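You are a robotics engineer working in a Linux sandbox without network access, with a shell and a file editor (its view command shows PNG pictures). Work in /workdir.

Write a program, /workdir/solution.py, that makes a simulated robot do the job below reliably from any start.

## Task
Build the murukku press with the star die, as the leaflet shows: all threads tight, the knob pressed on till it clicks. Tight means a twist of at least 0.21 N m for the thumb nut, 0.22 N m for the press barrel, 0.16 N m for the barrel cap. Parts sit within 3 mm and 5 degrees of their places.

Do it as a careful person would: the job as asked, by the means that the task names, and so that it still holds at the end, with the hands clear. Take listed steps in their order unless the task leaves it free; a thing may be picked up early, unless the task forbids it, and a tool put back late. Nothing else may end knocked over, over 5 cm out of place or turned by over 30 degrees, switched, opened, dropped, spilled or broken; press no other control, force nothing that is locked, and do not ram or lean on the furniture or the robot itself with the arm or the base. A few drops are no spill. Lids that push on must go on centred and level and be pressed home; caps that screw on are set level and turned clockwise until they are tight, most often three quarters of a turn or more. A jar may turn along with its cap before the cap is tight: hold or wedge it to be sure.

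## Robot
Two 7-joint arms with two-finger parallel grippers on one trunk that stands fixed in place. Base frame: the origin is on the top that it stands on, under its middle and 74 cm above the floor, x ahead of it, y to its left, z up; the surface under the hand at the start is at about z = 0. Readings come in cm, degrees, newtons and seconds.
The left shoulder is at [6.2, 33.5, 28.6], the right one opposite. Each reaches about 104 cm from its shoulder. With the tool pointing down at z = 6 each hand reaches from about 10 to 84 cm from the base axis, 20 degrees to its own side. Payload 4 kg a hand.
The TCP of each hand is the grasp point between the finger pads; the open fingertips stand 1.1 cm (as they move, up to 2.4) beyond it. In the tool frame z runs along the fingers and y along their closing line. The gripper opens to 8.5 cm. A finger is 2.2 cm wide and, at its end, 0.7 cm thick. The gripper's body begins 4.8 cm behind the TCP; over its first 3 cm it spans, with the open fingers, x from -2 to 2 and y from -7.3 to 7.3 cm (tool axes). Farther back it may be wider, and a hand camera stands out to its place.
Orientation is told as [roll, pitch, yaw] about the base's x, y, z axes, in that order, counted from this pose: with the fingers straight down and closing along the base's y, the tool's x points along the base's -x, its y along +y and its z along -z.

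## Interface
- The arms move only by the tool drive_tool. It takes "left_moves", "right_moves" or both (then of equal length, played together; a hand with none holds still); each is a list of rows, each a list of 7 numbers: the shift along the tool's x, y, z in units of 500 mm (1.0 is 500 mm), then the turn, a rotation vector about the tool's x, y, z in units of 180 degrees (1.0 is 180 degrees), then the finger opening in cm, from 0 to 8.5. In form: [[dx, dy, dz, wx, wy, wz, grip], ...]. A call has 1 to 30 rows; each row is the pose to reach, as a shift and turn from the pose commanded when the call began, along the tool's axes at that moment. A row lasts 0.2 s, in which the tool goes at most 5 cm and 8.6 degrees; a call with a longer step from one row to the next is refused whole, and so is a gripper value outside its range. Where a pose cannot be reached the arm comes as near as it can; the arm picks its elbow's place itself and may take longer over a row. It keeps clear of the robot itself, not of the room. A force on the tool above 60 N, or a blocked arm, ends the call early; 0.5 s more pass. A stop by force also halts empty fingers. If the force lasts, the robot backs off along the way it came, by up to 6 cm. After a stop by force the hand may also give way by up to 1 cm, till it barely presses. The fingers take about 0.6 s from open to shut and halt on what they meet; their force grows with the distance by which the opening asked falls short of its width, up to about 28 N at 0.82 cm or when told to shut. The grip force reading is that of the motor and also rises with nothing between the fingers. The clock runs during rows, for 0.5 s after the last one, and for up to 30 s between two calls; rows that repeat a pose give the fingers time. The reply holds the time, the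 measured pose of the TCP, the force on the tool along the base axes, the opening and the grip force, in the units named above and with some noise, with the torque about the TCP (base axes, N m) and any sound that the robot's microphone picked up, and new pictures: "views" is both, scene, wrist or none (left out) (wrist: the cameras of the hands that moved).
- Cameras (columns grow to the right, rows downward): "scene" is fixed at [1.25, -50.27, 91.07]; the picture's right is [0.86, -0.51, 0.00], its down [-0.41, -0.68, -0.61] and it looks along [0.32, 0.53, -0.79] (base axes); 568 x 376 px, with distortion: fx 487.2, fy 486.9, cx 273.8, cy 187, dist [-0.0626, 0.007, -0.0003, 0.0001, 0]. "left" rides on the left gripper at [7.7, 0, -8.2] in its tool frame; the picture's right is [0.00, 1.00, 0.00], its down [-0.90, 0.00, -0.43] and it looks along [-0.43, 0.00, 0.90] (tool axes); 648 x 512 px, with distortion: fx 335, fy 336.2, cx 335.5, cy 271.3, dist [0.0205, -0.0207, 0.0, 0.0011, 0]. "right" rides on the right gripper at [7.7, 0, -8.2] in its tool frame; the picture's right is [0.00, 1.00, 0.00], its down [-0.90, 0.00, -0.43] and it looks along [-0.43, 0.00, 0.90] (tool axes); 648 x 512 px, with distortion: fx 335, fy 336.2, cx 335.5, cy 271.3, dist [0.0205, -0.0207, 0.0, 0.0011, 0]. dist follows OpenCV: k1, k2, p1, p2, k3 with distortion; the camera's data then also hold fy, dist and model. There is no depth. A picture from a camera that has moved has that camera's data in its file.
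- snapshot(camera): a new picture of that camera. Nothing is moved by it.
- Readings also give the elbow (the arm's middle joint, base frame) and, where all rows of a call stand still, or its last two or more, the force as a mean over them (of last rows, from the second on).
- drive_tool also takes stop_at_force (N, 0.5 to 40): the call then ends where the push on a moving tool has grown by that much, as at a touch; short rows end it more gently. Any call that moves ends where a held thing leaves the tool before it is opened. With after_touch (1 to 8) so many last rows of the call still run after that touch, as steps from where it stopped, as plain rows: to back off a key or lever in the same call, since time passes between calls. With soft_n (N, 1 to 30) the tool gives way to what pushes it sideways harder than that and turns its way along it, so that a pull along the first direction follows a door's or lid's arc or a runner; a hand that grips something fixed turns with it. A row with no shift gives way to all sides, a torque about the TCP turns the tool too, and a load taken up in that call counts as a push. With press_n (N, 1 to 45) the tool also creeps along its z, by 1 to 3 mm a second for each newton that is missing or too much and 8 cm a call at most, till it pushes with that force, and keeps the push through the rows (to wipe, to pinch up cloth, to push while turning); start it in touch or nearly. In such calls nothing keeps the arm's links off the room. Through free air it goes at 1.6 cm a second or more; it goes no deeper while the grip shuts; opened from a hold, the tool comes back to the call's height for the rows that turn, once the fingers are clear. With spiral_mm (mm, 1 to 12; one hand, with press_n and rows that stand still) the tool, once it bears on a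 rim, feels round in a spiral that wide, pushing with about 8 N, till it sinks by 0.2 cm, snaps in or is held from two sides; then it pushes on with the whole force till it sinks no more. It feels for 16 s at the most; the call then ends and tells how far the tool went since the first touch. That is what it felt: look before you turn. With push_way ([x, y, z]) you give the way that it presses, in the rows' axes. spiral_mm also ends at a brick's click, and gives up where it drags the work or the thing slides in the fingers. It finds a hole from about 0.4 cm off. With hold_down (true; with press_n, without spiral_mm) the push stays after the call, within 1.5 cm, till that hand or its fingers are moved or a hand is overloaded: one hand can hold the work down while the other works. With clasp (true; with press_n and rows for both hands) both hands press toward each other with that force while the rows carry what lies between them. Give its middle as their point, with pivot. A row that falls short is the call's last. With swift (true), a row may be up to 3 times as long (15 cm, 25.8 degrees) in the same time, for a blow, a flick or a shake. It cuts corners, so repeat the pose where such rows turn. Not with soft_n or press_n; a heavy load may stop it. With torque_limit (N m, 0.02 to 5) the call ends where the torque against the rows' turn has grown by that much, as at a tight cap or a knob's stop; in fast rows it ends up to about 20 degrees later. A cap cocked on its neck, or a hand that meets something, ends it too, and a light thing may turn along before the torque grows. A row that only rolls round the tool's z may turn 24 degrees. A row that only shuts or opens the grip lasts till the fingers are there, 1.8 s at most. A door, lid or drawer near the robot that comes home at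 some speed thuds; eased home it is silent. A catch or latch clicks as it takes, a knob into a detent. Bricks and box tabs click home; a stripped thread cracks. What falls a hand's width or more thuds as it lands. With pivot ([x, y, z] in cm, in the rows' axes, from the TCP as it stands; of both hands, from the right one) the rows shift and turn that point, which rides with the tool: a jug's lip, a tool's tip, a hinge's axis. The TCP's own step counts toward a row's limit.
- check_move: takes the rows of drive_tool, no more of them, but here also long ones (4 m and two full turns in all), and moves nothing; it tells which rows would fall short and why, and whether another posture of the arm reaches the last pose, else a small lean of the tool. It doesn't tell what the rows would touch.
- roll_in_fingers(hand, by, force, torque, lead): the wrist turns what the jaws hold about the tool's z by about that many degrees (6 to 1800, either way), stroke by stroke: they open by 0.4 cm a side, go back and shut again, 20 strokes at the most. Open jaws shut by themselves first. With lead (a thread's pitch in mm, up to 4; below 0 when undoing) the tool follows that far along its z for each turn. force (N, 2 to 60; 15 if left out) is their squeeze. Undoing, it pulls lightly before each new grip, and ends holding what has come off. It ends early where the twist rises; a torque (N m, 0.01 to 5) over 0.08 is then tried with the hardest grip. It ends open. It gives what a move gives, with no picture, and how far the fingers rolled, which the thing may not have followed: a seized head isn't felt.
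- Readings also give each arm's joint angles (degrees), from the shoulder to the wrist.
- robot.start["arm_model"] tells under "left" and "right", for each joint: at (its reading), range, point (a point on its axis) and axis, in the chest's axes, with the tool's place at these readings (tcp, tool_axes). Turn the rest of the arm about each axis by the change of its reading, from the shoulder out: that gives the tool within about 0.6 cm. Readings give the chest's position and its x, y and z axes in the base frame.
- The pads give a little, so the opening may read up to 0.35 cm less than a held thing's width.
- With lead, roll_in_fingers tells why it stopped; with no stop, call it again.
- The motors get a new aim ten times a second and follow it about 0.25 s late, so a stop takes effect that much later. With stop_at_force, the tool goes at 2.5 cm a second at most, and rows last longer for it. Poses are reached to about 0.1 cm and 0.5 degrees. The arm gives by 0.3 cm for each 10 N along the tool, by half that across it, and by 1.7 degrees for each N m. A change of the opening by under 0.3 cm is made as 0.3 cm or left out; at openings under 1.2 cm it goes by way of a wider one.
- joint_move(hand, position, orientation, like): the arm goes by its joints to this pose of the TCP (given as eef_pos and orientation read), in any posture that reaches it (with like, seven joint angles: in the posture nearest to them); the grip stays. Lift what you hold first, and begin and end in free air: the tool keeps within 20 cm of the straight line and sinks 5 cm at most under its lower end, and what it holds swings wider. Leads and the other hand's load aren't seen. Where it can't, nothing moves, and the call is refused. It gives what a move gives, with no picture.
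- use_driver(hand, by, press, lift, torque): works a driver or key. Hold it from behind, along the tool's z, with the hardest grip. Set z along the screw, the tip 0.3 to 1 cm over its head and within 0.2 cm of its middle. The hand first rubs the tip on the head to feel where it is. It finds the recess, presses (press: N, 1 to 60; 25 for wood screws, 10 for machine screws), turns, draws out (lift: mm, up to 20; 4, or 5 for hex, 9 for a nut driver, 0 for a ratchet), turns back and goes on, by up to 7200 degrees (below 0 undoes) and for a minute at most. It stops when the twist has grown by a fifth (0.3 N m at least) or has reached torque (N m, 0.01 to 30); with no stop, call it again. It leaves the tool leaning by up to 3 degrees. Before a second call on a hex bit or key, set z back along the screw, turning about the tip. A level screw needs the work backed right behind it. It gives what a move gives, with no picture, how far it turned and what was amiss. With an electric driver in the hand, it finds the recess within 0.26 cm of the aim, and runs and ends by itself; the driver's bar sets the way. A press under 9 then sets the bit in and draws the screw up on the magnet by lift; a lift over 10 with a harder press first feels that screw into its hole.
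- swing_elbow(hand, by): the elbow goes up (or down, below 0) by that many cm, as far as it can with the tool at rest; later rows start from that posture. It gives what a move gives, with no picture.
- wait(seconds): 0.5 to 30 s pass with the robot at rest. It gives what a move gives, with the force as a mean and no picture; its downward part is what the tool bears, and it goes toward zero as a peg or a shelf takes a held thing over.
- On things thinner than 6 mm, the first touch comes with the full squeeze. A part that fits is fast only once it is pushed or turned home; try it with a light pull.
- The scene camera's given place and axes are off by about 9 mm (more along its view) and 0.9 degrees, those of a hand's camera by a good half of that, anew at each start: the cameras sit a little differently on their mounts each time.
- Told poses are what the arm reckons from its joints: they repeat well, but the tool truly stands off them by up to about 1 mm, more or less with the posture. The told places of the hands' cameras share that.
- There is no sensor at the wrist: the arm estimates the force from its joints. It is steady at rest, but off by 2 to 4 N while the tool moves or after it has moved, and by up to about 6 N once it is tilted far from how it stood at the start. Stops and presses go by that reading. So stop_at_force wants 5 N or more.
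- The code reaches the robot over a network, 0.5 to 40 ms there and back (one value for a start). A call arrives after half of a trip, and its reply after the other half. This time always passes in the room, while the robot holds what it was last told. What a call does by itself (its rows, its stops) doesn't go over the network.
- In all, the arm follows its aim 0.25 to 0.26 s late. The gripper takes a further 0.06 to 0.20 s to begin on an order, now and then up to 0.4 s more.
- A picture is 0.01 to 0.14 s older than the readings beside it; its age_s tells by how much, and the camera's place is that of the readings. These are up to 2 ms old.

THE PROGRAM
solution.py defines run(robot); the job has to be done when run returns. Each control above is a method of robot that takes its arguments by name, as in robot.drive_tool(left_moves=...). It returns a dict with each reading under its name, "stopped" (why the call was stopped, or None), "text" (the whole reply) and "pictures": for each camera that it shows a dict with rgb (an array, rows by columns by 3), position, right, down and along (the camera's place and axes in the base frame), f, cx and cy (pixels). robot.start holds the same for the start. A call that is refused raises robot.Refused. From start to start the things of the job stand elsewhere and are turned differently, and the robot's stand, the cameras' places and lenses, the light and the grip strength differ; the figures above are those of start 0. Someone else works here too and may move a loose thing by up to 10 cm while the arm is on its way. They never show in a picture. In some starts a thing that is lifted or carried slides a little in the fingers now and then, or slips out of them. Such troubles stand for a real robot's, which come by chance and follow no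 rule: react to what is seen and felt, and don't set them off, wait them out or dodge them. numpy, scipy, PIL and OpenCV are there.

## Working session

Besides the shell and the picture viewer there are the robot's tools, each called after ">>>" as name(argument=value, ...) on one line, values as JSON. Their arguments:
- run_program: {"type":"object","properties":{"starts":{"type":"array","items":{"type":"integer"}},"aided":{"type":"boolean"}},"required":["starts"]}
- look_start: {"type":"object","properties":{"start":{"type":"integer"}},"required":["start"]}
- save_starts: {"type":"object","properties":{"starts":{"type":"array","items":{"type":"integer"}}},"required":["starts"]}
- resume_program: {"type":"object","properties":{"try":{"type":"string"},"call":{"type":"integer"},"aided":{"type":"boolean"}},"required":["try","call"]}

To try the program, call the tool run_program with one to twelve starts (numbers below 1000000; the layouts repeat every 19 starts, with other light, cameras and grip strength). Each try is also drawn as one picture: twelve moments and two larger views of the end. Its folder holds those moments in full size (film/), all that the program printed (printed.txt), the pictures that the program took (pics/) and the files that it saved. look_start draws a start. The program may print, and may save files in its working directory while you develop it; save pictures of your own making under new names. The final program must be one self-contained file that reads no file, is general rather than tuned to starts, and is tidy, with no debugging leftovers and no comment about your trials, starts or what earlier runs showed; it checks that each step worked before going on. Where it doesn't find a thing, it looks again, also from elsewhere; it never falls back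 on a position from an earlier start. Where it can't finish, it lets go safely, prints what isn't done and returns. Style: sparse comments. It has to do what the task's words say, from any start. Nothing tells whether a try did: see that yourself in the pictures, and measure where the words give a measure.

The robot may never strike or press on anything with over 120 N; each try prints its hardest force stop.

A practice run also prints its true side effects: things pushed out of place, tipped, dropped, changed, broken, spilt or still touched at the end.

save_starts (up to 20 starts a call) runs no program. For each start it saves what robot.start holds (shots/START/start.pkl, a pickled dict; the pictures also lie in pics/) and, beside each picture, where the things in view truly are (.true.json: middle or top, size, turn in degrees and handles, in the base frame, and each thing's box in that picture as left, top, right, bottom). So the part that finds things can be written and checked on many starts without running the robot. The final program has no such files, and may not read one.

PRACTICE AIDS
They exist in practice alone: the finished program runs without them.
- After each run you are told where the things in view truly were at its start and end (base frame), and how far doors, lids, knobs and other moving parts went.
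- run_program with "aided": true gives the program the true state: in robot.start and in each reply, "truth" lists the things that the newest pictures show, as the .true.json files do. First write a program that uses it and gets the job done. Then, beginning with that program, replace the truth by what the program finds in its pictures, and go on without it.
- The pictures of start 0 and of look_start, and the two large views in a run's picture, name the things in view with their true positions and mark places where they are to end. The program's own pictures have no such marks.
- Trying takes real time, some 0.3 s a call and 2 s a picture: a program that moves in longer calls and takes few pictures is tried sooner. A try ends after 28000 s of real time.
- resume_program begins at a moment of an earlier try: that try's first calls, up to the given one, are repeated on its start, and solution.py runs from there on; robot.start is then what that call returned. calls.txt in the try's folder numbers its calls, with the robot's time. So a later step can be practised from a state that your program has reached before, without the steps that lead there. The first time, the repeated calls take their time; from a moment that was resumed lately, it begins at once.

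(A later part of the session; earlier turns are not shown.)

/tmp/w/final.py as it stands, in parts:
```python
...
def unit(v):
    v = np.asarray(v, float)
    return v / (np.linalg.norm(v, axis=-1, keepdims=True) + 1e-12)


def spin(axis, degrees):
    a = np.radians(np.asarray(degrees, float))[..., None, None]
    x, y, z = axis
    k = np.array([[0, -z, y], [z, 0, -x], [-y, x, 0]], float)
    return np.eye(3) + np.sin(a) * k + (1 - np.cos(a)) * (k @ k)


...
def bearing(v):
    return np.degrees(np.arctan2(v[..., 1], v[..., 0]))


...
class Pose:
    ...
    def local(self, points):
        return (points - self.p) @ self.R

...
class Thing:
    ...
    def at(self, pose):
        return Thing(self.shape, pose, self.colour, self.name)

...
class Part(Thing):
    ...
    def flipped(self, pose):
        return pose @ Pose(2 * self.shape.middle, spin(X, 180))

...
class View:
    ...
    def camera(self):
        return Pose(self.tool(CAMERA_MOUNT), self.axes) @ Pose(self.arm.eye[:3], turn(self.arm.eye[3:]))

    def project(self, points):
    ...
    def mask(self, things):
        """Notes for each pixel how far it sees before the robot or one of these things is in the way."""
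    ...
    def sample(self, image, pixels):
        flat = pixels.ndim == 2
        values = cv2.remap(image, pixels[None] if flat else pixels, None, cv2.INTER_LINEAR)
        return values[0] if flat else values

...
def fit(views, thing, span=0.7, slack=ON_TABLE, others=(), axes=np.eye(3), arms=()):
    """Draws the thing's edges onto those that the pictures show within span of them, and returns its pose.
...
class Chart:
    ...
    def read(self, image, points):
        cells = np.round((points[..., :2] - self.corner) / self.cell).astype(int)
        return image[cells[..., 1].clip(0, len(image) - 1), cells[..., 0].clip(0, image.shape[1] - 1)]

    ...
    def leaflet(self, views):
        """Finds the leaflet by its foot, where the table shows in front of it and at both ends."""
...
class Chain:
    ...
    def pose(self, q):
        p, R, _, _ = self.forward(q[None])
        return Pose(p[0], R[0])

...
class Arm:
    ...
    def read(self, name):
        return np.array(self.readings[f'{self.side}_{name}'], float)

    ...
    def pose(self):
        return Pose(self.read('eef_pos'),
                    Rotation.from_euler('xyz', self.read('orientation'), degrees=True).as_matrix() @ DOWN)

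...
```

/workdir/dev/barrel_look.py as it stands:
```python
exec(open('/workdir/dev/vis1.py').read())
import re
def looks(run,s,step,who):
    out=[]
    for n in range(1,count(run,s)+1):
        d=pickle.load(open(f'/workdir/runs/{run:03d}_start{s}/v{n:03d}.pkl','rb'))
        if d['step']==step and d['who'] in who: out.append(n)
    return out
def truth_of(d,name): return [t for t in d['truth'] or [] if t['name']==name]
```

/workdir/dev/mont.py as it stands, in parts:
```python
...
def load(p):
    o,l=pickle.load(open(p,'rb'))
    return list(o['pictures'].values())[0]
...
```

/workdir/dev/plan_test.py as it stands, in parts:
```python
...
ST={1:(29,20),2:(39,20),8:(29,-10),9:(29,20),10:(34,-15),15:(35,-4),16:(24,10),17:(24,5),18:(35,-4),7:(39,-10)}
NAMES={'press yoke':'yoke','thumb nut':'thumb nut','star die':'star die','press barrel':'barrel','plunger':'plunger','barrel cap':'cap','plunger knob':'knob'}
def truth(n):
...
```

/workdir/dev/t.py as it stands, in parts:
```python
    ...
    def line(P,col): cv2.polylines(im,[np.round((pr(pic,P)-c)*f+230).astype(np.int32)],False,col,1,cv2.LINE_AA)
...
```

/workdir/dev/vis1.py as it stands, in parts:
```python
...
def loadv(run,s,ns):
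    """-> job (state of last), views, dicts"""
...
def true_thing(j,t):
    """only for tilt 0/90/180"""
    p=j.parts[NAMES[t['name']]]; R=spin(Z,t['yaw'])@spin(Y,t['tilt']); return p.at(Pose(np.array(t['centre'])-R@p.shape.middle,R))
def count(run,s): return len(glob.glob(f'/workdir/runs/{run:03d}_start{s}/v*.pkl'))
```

View /workdir/my/a.jpg

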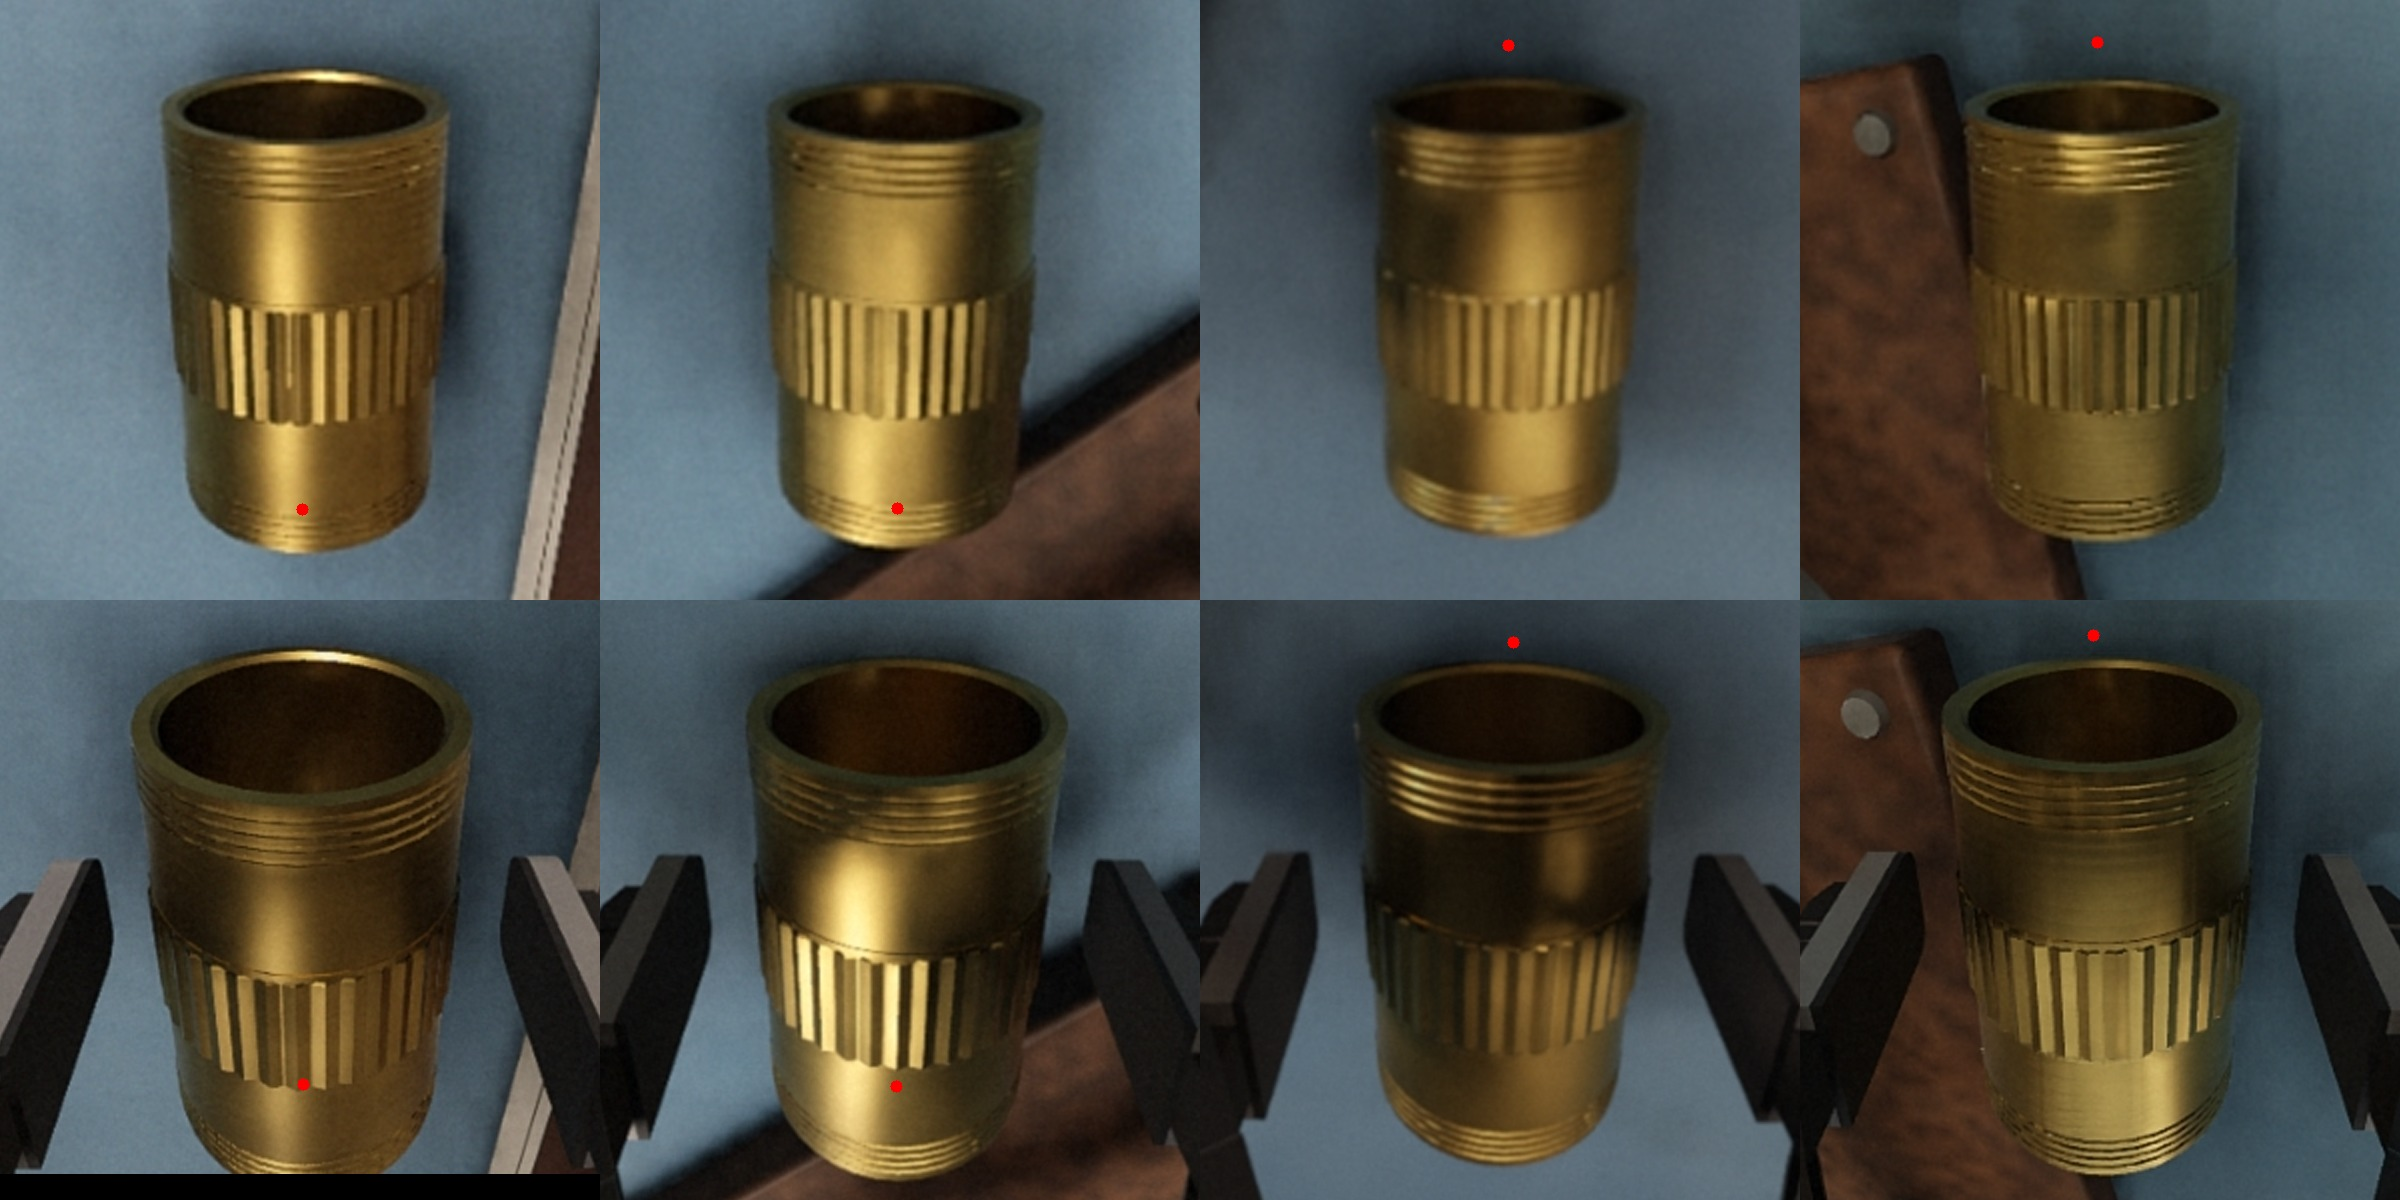

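```bash
cd /workdir; cat > /tmp/w/b2.py <<'E'
exec(open('/workdir/dev/barrel_look.py').read())
ims=[];ends=[]
for s in (38,39,40,55,41,45,46,47,48,53,54,56):
    ns=looks(15,s,4,('pick',))[:1]
    for n in ns:
        j,vs,ds=loadv(15,s,n); t=truth_of(ds[0],'press barrel')[0]
        T=true_thing(j,t); v=vs[0]; B=j.parts[4]
        P=fit([v],B.at(T.pose),0.35)
        # frame with +z toward camera end
        near_top=P.local(v.camera.p)[2]>3.75
        Q=P if near_top else B.flipped(P)
        b=bearing(Q.local(v.camera.p))
        th,z=np.meshgrid(np.radians(b+np.linspace(-50,50,150)),np.linspace(7.8,-0.3,810))
        pts=Q(np.dstack([2.4*np.cos(th),2.4*np.sin(th),z]))
        im=cv2.remap(v.picture['rgb'][...,::-1],v.project(pts),None,cv2.INTER_CUBIC)
        cv2.putText(im,f"{s} {'TOP' if near_top else 'BOT'}",(5,20),0,0.7,(0,0,255),2); 
        for zz in (2.75,4.75): cv2.line(im,(0,int((7.8-zz)*100)),(20,int((7.8-zz)*100)),(0,0,255),1)
        ims.append(im)
        x,y=np.meshgrid(np.linspace(-2.7,2.7,300),np.linspace(-2.7,2.7,300))
        e=cv2.remap(v.picture['rgb'][...,::-1],v.project((Q@Pose(R=spin(Z,b)))(np.dstack([-y,x,0*x+7.5]))),None,cv2.INTER_CUBIC)
        e=(255*(e/255.)**0.6).astype(np.uint8)
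        cv2.putText(e,f"{s} {'TOP' if near_top else 'BOT'}",(100,150),0,0.7,(0,0,255),2); ends.append(e)
cv2.imwrite('/workdir/my/a.jpg',np.vstack([np.hstack(ims),np.hstack(ends[:6]),np.hstack(ends[6:])]),[1,92])
E
export OMP_NUM_THREADS=1 OPENBLAS_NUM_THREADS=1; python3 /tmp/w/b2.py
```

```text
(no output)
```

View /workdir/my/a.jpg

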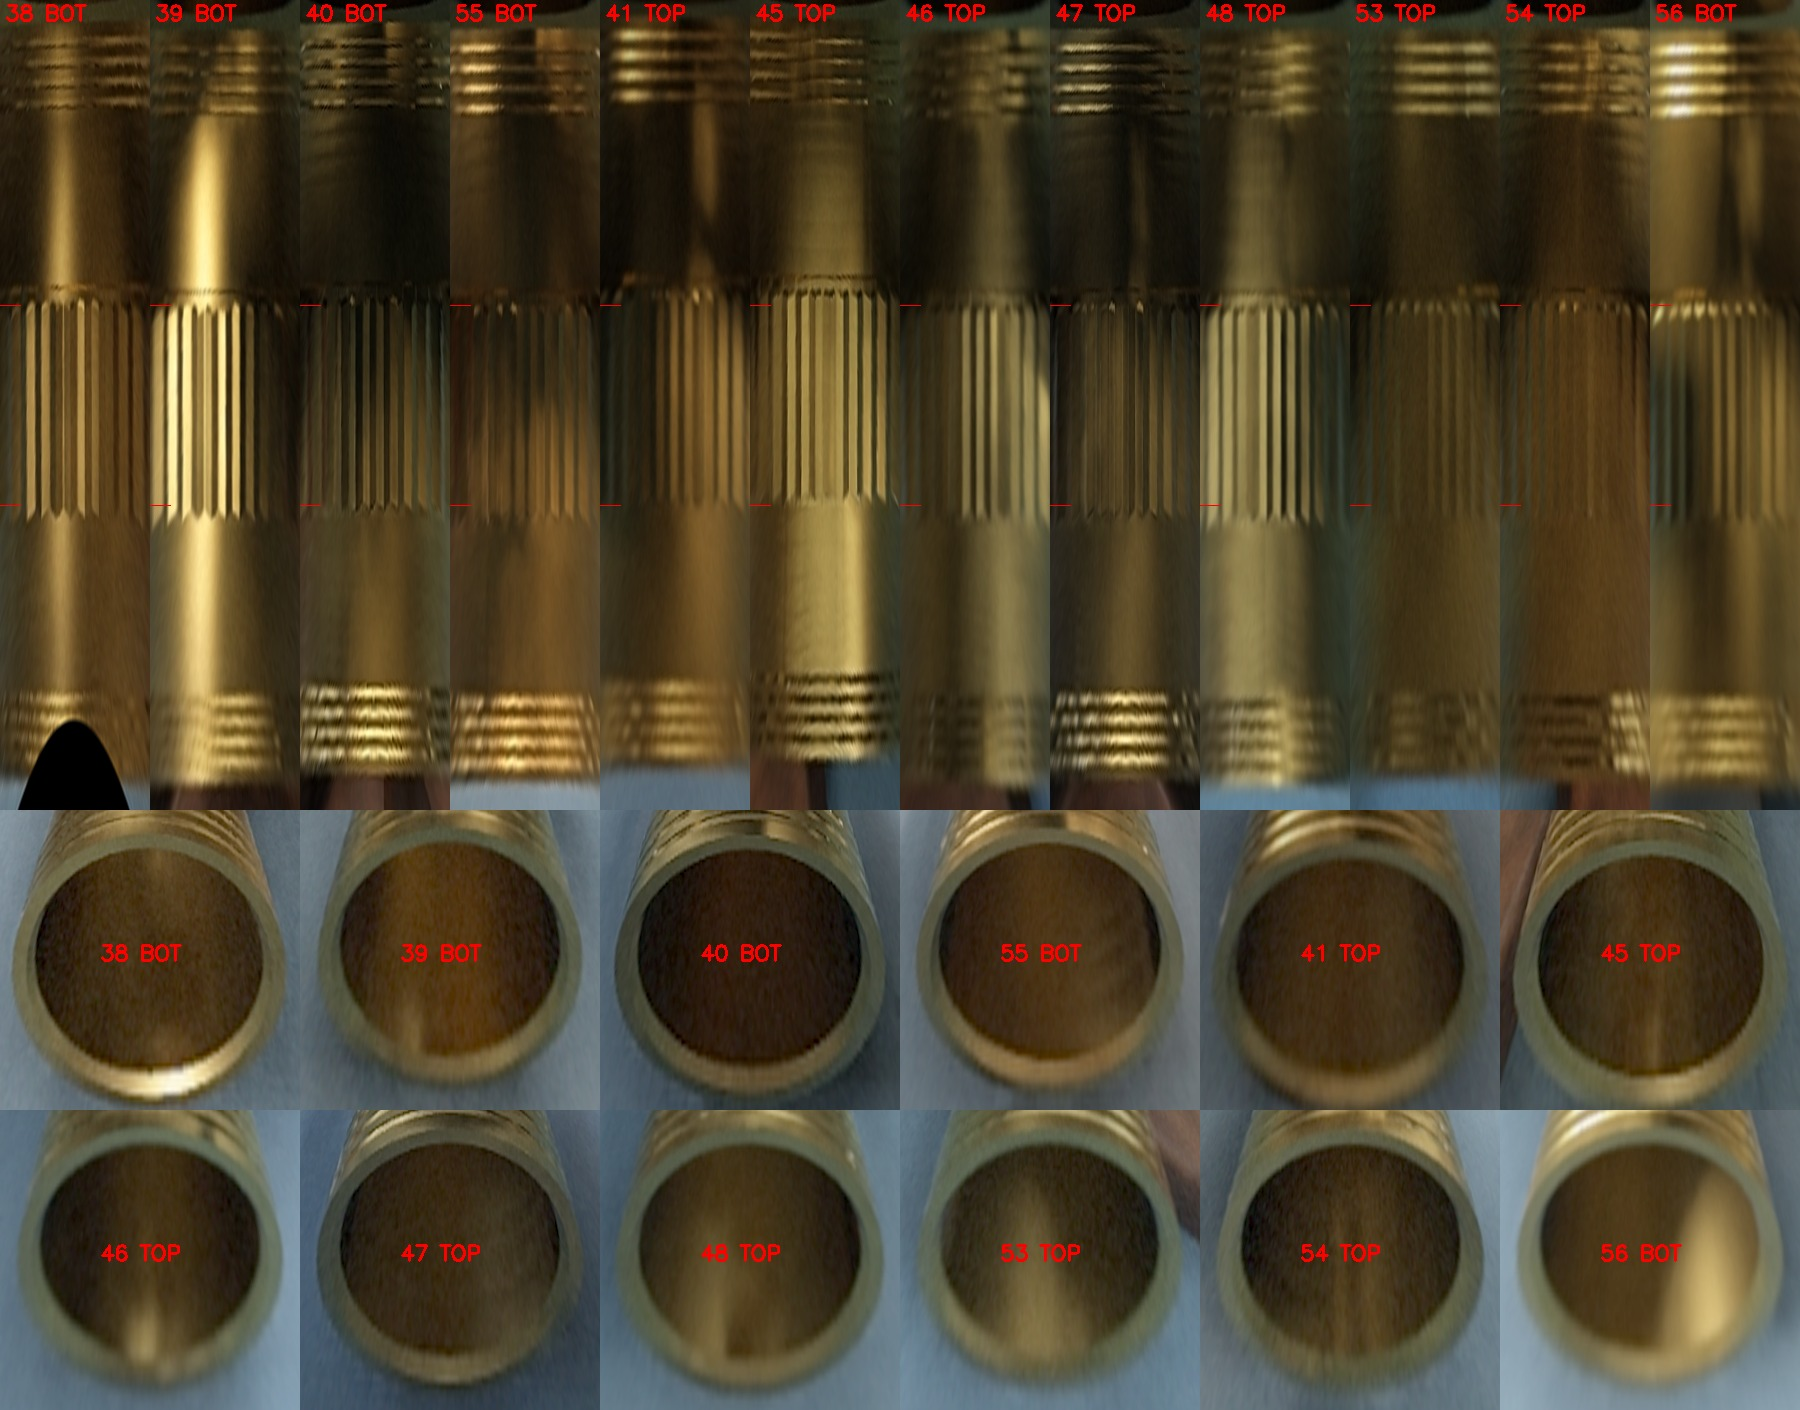

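```bash
cd /workdir; for s in 38 39 40 55 45 46 47 53; do echo "--- $s"; awk '/^===== barrel/{f=1} /^===== plunger/{f=0} f' runs/015_start$s/log.txt | awk '/^look.*lower/{g=1} g' | grep -E "stop_at_force': 7|spiral|roll_|^lower|^confirm" | sed -E "s/\{'by'.*lead': 2.0\}//; s/\[ *-?[0-9]+( +-?[0-9]+){6}\]//" | cut -c1-230; done
```

```text
--- 38
  t780.6 r922 r drive {'stop_at_force': 7} [38.99 -9.77 13.4 ] [  0.1   0.  -90. ] F [-1.3  1.8 -2.8] g 4.79  stopped in row 10 (right hand): the force on the tool changed by as much as was asked; the commanded pose now lies on th
lower base moved [ 0.02 -0.    0.  ] bottom [39.02 -9.94  8.23] seat [38.99 -9.94  8.2 ]
  t832.3 r990 r roll_  [ 39.   -10.01  12.65] [ 0.   0.1 90. ] F [-0.9  0.2 -0.5] g 7.13   {'fingers rolled': 720.0, 'strokes': 5}
  t875.3 r1060 r roll_  [ 39.01 -10.    12.88] [  0.1  -0.1 132.5] F [-1.2  0.3 -0.4] g 7.16  the twist at the wrist rose to the torque asked for {'fingers rolled': 367.0, 'strokes': 5}
  t888.4 r1080 r roll_  [39.01 -9.97 13.01] [  0.2  -0.1 132.1] F [-1.8  1.1 -0.9] g 7.09  the twist at the wrist rose to the torque asked for {'fingers rolled': 1.0, 'strokes': 2}
confirm barrel [39.03 -9.97  7.53] 0.5 0.79
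--- 39
  t828.3 r1024 r drive {'stop_at_force': 7} [28.97 19.99 13.31] [  0.1   0.6 -90.7] F [0.6 0.8 3.6] g 4.79   
lower base moved [-0.01 -0.04  0.  ] bottom [28.99 20.03  8.12] seat [28.99 20.06  8.2 ]
  t880.5 r1101 r roll_  [29.01 20.1  12.76] [ 0.3 -0.3 89.2] F [-0.2  1.7  0.2] g 7.17   {'fingers rolled': 720.0, 'strokes': 5}
  t923.6 r1176 r roll_  [28.96 20.12 12.89] [  0.   -0.3 113.4] F [1.9 1.1 0.1] g 7.2  the twist at the wrist rose to the torque asked for {'fingers rolled': 366.0, 'strokes': 4}
  t936.7 r1198 r roll_  [29.   20.11 13.03] [ -0.1   0.  113.8] F [ 1.1 -0.1  0.8] g 7.08  the twist at the wrist rose to the torque asked for {'strokes': 2}
confirm barrel [29.   20.09  7.56] 0.7 0.8
--- 40
  t1550.0 r1744 r drive {'stop_at_force': 7} [39.01 20.06 13.36] [ -0.2  -0.1 -89.8] F [-2.  -0.7  4.3] g 4.79   
lower base moved [ 0.03 -0.02 -0.  ] bottom [39.   20.01  8.25] seat [38.99 19.99  8.2 ]
  t1602.2 r1812 r roll_  [39.01 20.03 12.6 ] [ 0.1 -0.1 90. ] F [-0.4  0.8  0.4] g 7.17   {'fingers rolled': 720.0, 'strokes': 5}
  t1644.1 r1867 r roll_  [39.07 19.97 12.86] [  0.4  -0.5 132.6] F [-2.2  0.5  1.2] g 7.24  the twist at the wrist rose to the torque asked for {'fingers rolled': 352.0, 'strokes': 4}
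  t1657.3 r1884 r roll_  [38.96 20.06 13.02] [  0.    0.1 132.5] F [0.2 1.2 0.8] g 7.1  the twist at the wrist rose to the torque asked for {'fingers rolled': 1.0, 'strokes': 2}
confirm barrel [39.   20.02  7.66] 0.1 0.78
--- 55
  t787.0 r919 l drive {'stop_at_force': 7} [23.89  5.09 13.14] [  0.2   2.  179.9] F [-0.2 -0.9 -2.5] g 4.79  stopped in row 10 (left hand): the force on the tool changed by as much as was asked; the commanded pose now lies on the
lower base moved [0.   0.01 0.  ] bottom [23.96  5.04  8.15] seat [23.94  5.1   8.2 ]
  t838.8 r991 l roll_  [23.9   5.07 12.65] [-0.1 -0.1 -0.3] F [0. 0. 0.] g 7.16   {'fingers rolled': 720.0, 'strokes': 5}
  t881.5 r1060 l roll_  [23.93  5.02 13.02] [-0.1 -0.5 39.1] F [-0.9  1.1 -0.3] g 7.16  the twist at the wrist rose to the torque asked for {'fingers rolled': 379.0, 'strokes': 5}
  t894.6 r1080 l roll_  [23.95  5.08 13.02] [ 0.1  0.  38.7] F [-1.2  0.4 -0.3] g 7.16  the twist at the wrist rose to the torque asked for {'strokes': 2}
confirm barrel [23.96  5.07  7.49] 0.2 0.67
--- 45
  t738.8 r877 r drive {'stop_at_force': 7} [ 38.86 -10.08  13.23] [  -0.7    0.1 -135. ] F [ 0.4 -0.5 -0.7] g 4.72  stopped in row 10 (right hand): the force on the tool changed by as much as was asked; the commanded pose now lies
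lower base moved [-0.02 -0.03 -0.  ] bottom [ 38.92 -10.08   8.19] seat [ 38.92 -10.1    8.2 ]
  t791.3 r948 r roll_  [ 38.9  -10.04  12.56] [ 0.   0.5 44.8] F [-0.4 -1.  -1.3] g 7.07   {'fingers rolled': 720.0, 'strokes': 5}
  t833.8 r1019 r roll_  [ 38.9  -10.03  12.83] [ 0.1 -0.3 92.4] F [-0.1 -1.7  1.1] g 7.16  the twist at the wrist rose to the torque asked for {'fingers rolled': 371.0, 'strokes': 4}
  t846.9 r1038 r roll_  [ 38.9  -10.06  13.  ] [ 0.1  0.  92.2] F [0.4 0.2 0.1] g 7.16  the twist at the wrist rose to the torque asked for {'strokes': 2}
confirm barrel [ 38.88 -10.15   7.58] 0.3 0.66
--- 46
  t772.5 r907 r drive {'stop_at_force': 7} [ 28.89 -10.15  13.31] [   0.5    2.6 -119.6] F [ 2.6  2.4 -2.7] g 4.8  stopped in row 8 (right hand): the force on the tool changed by as much as was asked; the commanded pose now lies o
lower base moved [-0.02 -0.03 -0.  ] bottom [29.05 -9.94  8.4 ] seat [ 28.94 -10.06   8.2 ]
  t825.9 r981 r roll_  [ 28.99 -10.03  12.62] [-0.1 -0.4 59.9] F [0.7 0.4 0.1] g 7.18   {'fingers rolled': 720.0, 'strokes': 5}
  t868.9 r1050 r roll_  [ 28.95 -10.08  12.88] [  0.3  -0.3 103.7] F [ 2.7  0.7 -0.2] g 7.22  the twist at the wrist rose to the torque asked for {'fingers rolled': 366.0, 'strokes': 4}
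  t881.9 r1070 r roll_  [ 28.96 -10.06  13.04] [  0.    0.1 105.1] F [ 1.  -0.4  0.1] g 7.1  the twist at the wrist rose to the torque asked for {'strokes': 2}
confirm barrel [ 28.97 -10.03   7.6 ] 0.1 0.75
--- 47
  t871.9 r1008 r drive {'stop_at_force': 7} [28.94 19.93 13.31] [  0.1  -0.1 -90.5] F [-0.2  1.  -1.3] g 4.8  stopped in row 10 (right hand): the force on the tool changed by as much as was asked; the commanded pose now lies on th
lower base moved [-0.01 -0.04  0.  ] bottom [28.95 19.96  8.29] seat [28.96 19.95  8.2 ]
  t923.9 r1081 r roll_  [28.95 19.95 12.65] [ 0.5  0.4 89.6] F [ 0.1  1.4 -1.6] g 7.15   {'fingers rolled': 720.0, 'strokes': 5}
  t966.4 r1154 r roll_  [28.88 20.01 12.74] [  0.2  -0.1 131.8] F [-0.5  0.6 -2.8] g 7.24  the twist at the wrist rose to the torque asked for {'fingers rolled': 358.0, 'strokes': 4}
  t979.7 r1175 r roll_  [28.97 19.92 13.06] [  0.1  -0.1 132.6] F [ 0.2  0.6 -0.2] g 7.13  the twist at the wrist rose to the torque asked for {'strokes': 2}
confirm barrel [28.95 19.95  7.64] 0.3 0.72
--- 53
  t698.1 r834 l drive {'stop_at_force': 7} [34.95 -3.92 13.39] [  0.3   2.1 135.3] F [ 2.1  0.  -2.9] g 4.72  stopped in row 10 (left hand): the force on the tool changed by as much as was asked; the commanded pose now lies on the
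lower base moved [-0.02  0.02  0.  ] bottom [35.03 -4.05  8.15] seat [34.99 -4.02  8.2 ]
  t749.9 r918 l roll_  [35.02 -4.02 12.69] [  0.4  -0.3 -44.7] F [ 0.8  0.2 -0.1] g 7.09   {'fingers rolled': 720.0, 'strokes': 5}
  t791.9 r984 l roll_  [35.01 -4.   12.75] [ 0.1 -0.3  8.9] F [ 1.2  0.3 -0.2] g 7.06  the twist at the wrist rose to the torque asked for {'fingers rolled': 361.0, 'strokes': 4}
  t805.3 r1003 l roll_  [35.04 -3.98 13.02] [0.1 0.1 6.8] F [-0.4 -0.1  0.1] g 7.16  the twist at the wrist rose to the torque asked for {'strokes': 2}
confirm barrel [34.97 -4.03  7.63] 0.3 0.7
```

```bash
cd /workdir; ls my | head -50; awk '/^===== cap/{f=1} f' runs/015_start38/log.txt | sed -E "s/\[ *-?[0-9]+( +-?[0-9]+){6}\]//" | cut -c1-210 | head -60
```

```text
a.jpg
a.png
b.jpg
m1.jpg
===== cap
  t935.7 r1137 r joint  [ 42.65 -41.09  36.89] [ 0.2 -0.1 97.2] F [-1.2  0.8  0.5] g 8.53   
  t939.9 r1140 r joint  [ 21.47 -59.82  48.  ] [  0.2   0.1 120. ] F [ 0.   1.  -1.2] g 8.53   
  t942.6 r1143 l joint  [47.5  43.04 51.01] [ -9.    4.  158.6] F [-1.2 -0.5 -0.1] g 8.53   
  t944.4 r1144 l joint  [53.59 24.93 52.1 ] [-14.3   2.9 118.4] F [-1.2 -0.3  1.2] g 8.53   
  t946.3 r1146 l joint  [51.11  4.06 52.9 ] [-18.5  -0.6  78.9] F [-1.1 -0.3  1. ] g 8.53   
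  t948.4 r1147 l joint  [ 44.96 -11.25  31.24] [-8.5 -3.8 43.5] F [-0.5  0.   1. ] g 8.53   
  t950.5 r1149 l joint  [ 29.67 -15.02  10.11] [ 0.1  0.1 12.8] F [-0.8 -1.  -0.1] g 8.53   
look 46 fetch [([29.7, -15.1, 1.1], 0)]
still_there True [ 29.78 -15.07   1.08] 0 0.93
  t953.3 r1152 l drive  [ 29.76 -15.06   8.22] [ 0.1  0.1 12.8] F [-1.   0.1 -0.7] g 7.7   
  t956.4 r1155 l drive {'stop_at_force': 10} [ 29.78 -15.07   2.22] [ 0.1  0.1 12.8] F [-0.8  0.8  0.5] g 7.7   
look 47 pick [([29.7, -15.1, 1.1], 0)]
still_there True [ 29.84 -15.07   1.11] 0 0.72
  t959.5 r1159 l drive  [ 29.78 -15.07   2.21] [ 0.   0.1 12.8] F [-1.5  1.   1.4] g 5.69   
  t960.6 r1161 l drive  [ 29.76 -15.05   5.73] [ 0.1  0.1 12.8] F [-0.5 -1.  -2.3] g 5.69   
  t964.5 r1167 l joint  [ 29.8  -15.11  24.51] [ 0.1  0.1 12.9] F [-0.7 -1.2 -1.6] g 5.69   
  t970.6 r1176 l joint  [38.96 -9.94 24.47] [  0.2   0.  134.5] F [-1.2 -0.9 -0.8] g 5.69   
look 48 lower [([38.9, -10.0, 23.4], 0)]
hold cap [ 0.06 -0.   -0.11] [ 0.1  0.2 -0. ] 0.8
  t972.8 r1181 l drive  [39.07 -9.93 22.55] [  0.2   0.  134.5] F [-1.2 -0.6 -0.9] g 5.69   
  t979.3 r1191 l drive {'stop_at_force': 7} [39.06 -9.94 16.52] [  0.2   0.  134.4] F [-1.5 -0.7 -0.4] g 5.69   
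lower base moved [0.1  0.01 0.  ] bottom [39.06 -9.94 14.45] seat [39.07 -9.93 14.8 ]
  t980.4 r1193 l drive  [39.06 -9.94 16.53] [  0.2   0.  134.4] F [-1.2 -0.1  1.3] g 6.62   
  t981.1 r1193 l drive {'stop_at_force': 14} [39.06 -9.94 16.51] [  0.2   0.  134.4] F [-1.2 -0.1  1.2] g 6.62   
  t1030.3 r1300 l roll_ {'by': 720, 'torque': 0.25, 'lead': 2.0} [39.06 -9.94 16.26] [  0.1  -0.6 -45.7] F [-0.6  0.   1.6] g 7.13   {'fingers rolled': 720.0, 'strokes': 5}
  t1031.0 r1301 l drive  [39.07 -9.94 16.26] [  0.1  -0.6 -45.7] F [-0.5  0.2  1.6] g 7.13   
  t1031.8 r1302 l drive {'stop_at_force': 14} [39.05 -9.93 16.47] [ -0.2   0.2 -45.6] F [ 0.1 -0.5  0.8] g 7.13   
  t1090.3 r1434 l roll_ {'by': 720, 'torque': 0.25, 'lead': 2.0} [39.08 -9.92 16.35] [ -0.3   0.2 -46. ] F [-0.5 -1.1 -0.2] g 7.16   {'fingers rolled': 720.0, 'strokes': 5}
  t1091.0 r1435 l drive  [39.08 -9.92 16.34] [ -0.3   0.2 -46. ] F [-0.6 -1.  -0.3] g 7.16   
  t1091.8 r1436 l drive {'stop_at_force': 14} [39.03 -9.99 16.45] [  0.1   0.4 -46. ] F [-1.  -1.4 -0.6] g 7.16   
  t1150.0 r1545 l roll_ {'by': 720, 'torque': 0.25, 'lead': 2.0} [ 39.01 -10.01  16.48] [  0.4  -0.2 -46. ] F [-0.5 -0.6  1.2] g 7.06   {'fingers rolled': 720.0, 'strokes': 5}
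  t1150.7 r1546 l drive  [ 39.02 -10.01  16.48] [  0.4  -0.2 -46. ] F [-0.6 -0.7  1.1] g 7.06   
  t1151.5 r1547 l drive {'stop_at_force': 14} [39.14 -9.85 16.44] [ -0.2   0.2 -45.9] F [ 0.5 -0.3  2.3] g 7.06   
  t1209.7 r1647 l roll_ {'by': 720, 'torque': 0.25, 'lead': 2.0} [39.01 -9.94 16.41] [ -0.1   0.1 -46.1] F [-1.6 -1.2  0. ] g 7.06   {'fingers rolled': 720.0, 'strokes': 5}
  t1210.4 r1648 l drive  [39.01 -9.94 16.42] [ -0.1   0.1 -46.2] F [-1.7 -1.1  0. ] g 7.06   
  t1211.2 r1648 l drive {'stop_at_force': 14} [39.01 -9.94 16.41] [ -0.1   0.1 -46.2] F [-1.8 -1.1  0. ] g 7.06   
  t1269.4 r1752 l roll_ {'by': 720, 'torque': 0.25, 'lead': 2.0} [39.04 -9.94 16.32] [  0.3   0.2 -46.4] F [ 0.1  0.3 -1.3] g 7.06   {'fingers rolled': 720.0, 'strokes': 5}
  t1270.2 r1752 l drive  [39.04 -9.94 16.32] [  0.3   0.2 -46.4] F [ 0.1  0.4 -1.1] g 7.06   
  t1270.9 r1753 l drive {'stop_at_force': 14} [39.04 -9.93 16.4 ] [ -0.2   0.  -46.4] F [ 0.1  0.  -0.9] g 7.06   
  t1329.1 r1857 l roll_ {'by': 720, 'torque': 0.25, 'lead': 2.0} [ 39.   -10.04  16.4 ] [  0.1   0.  -46.4] F [-0.7  0.1 -0.2] g 7.06   {'fingers rolled': 720.0, 'strokes': 5}
  t1329.8 r1858 l drive  [ 39.   -10.04  16.39] [  0.1   0.  -46.4] F [-0.8  0.1 -0.2] g 7.06   
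  t1330.6 r1858 l drive {'stop_at_force': 14} [39.04 -9.95 16.51] [  0.1   0.  -46.3] F [-1.4  0.2 -0.1] g 7.06   
  t1388.8 r1959 l roll_ {'by': 720, 'torque': 0.25, 'lead': 2.0} [ 38.98 -10.02  16.34] [  0.1  -0.2 -46.3] F [-1.1 -1.1 -0.5] g 7.06   {'fingers rolled': 720.0, 'strokes': 5}
PRINT cap: it does not come tight
  t1390.0 r1959 l drive  [ 38.98 -10.02  16.33] [  0.1  -0.2 -46.3] F [-0.9 -1.1 -0.7] g 8.03   
  t1391.7 r1960 l drive  [ 38.97 -10.02  24.37] [  0.1  -0.2 -46.3] F [ 0.2 -1.1 -0.3] g 8.03   
  t1392.6 r1961 l drive  [ 38.97 -10.02  24.36] [  0.1  -0.2 -46.3] F [ 0.  -1.  -0.2] g 8.53   
===== cap
  t1395.7 r1963 l joint  [39.06 -9.99 31.04] [0.1 0.1 0.1] F [-0.6  0.4  0.6] g 8.53   
look 49 peer [([38.9, -10.0, 15.2], 0)]
  t1402.2 r1967 l joint  [39.03 -9.95 31.01] [ 0.1  0.  89.8] F [-0.5 -0.4  0.2] g 8.53   
look 50 peer [([38.9, -10.0, 15.2], 0)]
  t1408.5 r1972 l joint  [39.04 -9.92 30.98] [  0.2   0.  179.9] F [ 0.  -0.4  0.7] g 8.53   
look 51 peer [([38.9, -10.0, 15.2], 0)]
seek True [38.95 -9.98 15.29] 0 0.78
  t1425.2 r1995 l joint  [38.94 -9.98 24.47] [  0.2   0.  179.9] F [-0.1 -1.1  1. ] g 8.53   
look 52 reach_seat [([38.9, -10.0, 15.2], 0)]
  t1427.0 r1997 l drive  [38.95 -9.97 24.5 ] [  0.2   0.  179.9] F [-0.1 -1.1  0.9] g 8.53   
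  t1430.9 r1999 l drive {'stop_at_force': 14} [38.99 -9.98 16.44] [  0.2   0.  179.9] F [-0.2 -0.2  0.4] g 8.53   
```

```bash
cd /workdir; cat > /tmp/w/b3.py <<'E'
exec(open('/workdir/dev/barrel_look.py').read())
cands=[]
for s in (38,39,40,41,45,46,47,48,53,54,55,56):
    for n in range(13,count(15,s)+1,1):
        d=pickle.load(open(f'/workdir/runs/015_start{s}/v{n:03d}.pkl','rb'))
        if d['things'][1] is None: continue
        P=Pose(*d['things'][1]); pic=d['pic']; C=Pose(pic['position'],np.column_stack([pic['right'],pic['down'],pic['along']]))
        g=np.array([[x,y,0] for x in np.linspace(1,29,8) for y in np.linspace(-20,20,10)]); q=C.local(P(g))
        ok=(q[:,2]>1)&(np.abs(q[:,0]/q[:,2])<0.95)&(q[:,1]/q[:,2]>-0.78)&(q[:,1]/q[:,2]<0.4)
        w=C.p-P(g); res=(unit(w)@P.axis).clip(0)/ (q[:,2]**2)*ok
        cands.append((res.sum(),s,n,res))
R=np.array([c[3] for c in cands]); x,y=np.meshgrid(np.linspace(21,-21,1260),np.linspace(30.3,0,909))
out=np.zeros((909,1260,3)); W=np.zeros((909,1260))
for k in sorted(set(R.argmax(0)))[:60]:
    _,s,n,_=cands[k]; j,vs,ds=loadv(15,s,n); v=vs[0]; v.mask([]); pts=j.leaflet.pose(np.dstack([y,x,0*x])); px=v.project(pts)
    dist=np.linalg.norm(pts-v.camera.p,axis=-1); z=v.camera.local(pts)[...,2]
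    w=(v.sample(v.sight,px)>dist)*(unit(v.camera.p-pts)@j.leaflet.pose.axis).clip(0)/z**2*(z>1)
    im=cv2.remap(v.picture['rgb'][...,::-1],px,None,cv2.INTER_CUBIC); m=w>W; out[m]=im[m]; W[m]=w[m]
cv2.imwrite('/workdir/my/a.jpg',out,[1,92])
E
export OMP_NUM_THREADS=1 OPENBLAS_NUM_THREADS=1; python3 /tmp/w/b3.py
```

```text
[ WARN:0@18.000] global loadsave.cpp:1063 imwrite_ Unsupported depth image for selected encoder is fallbacked to CV_8U.
```

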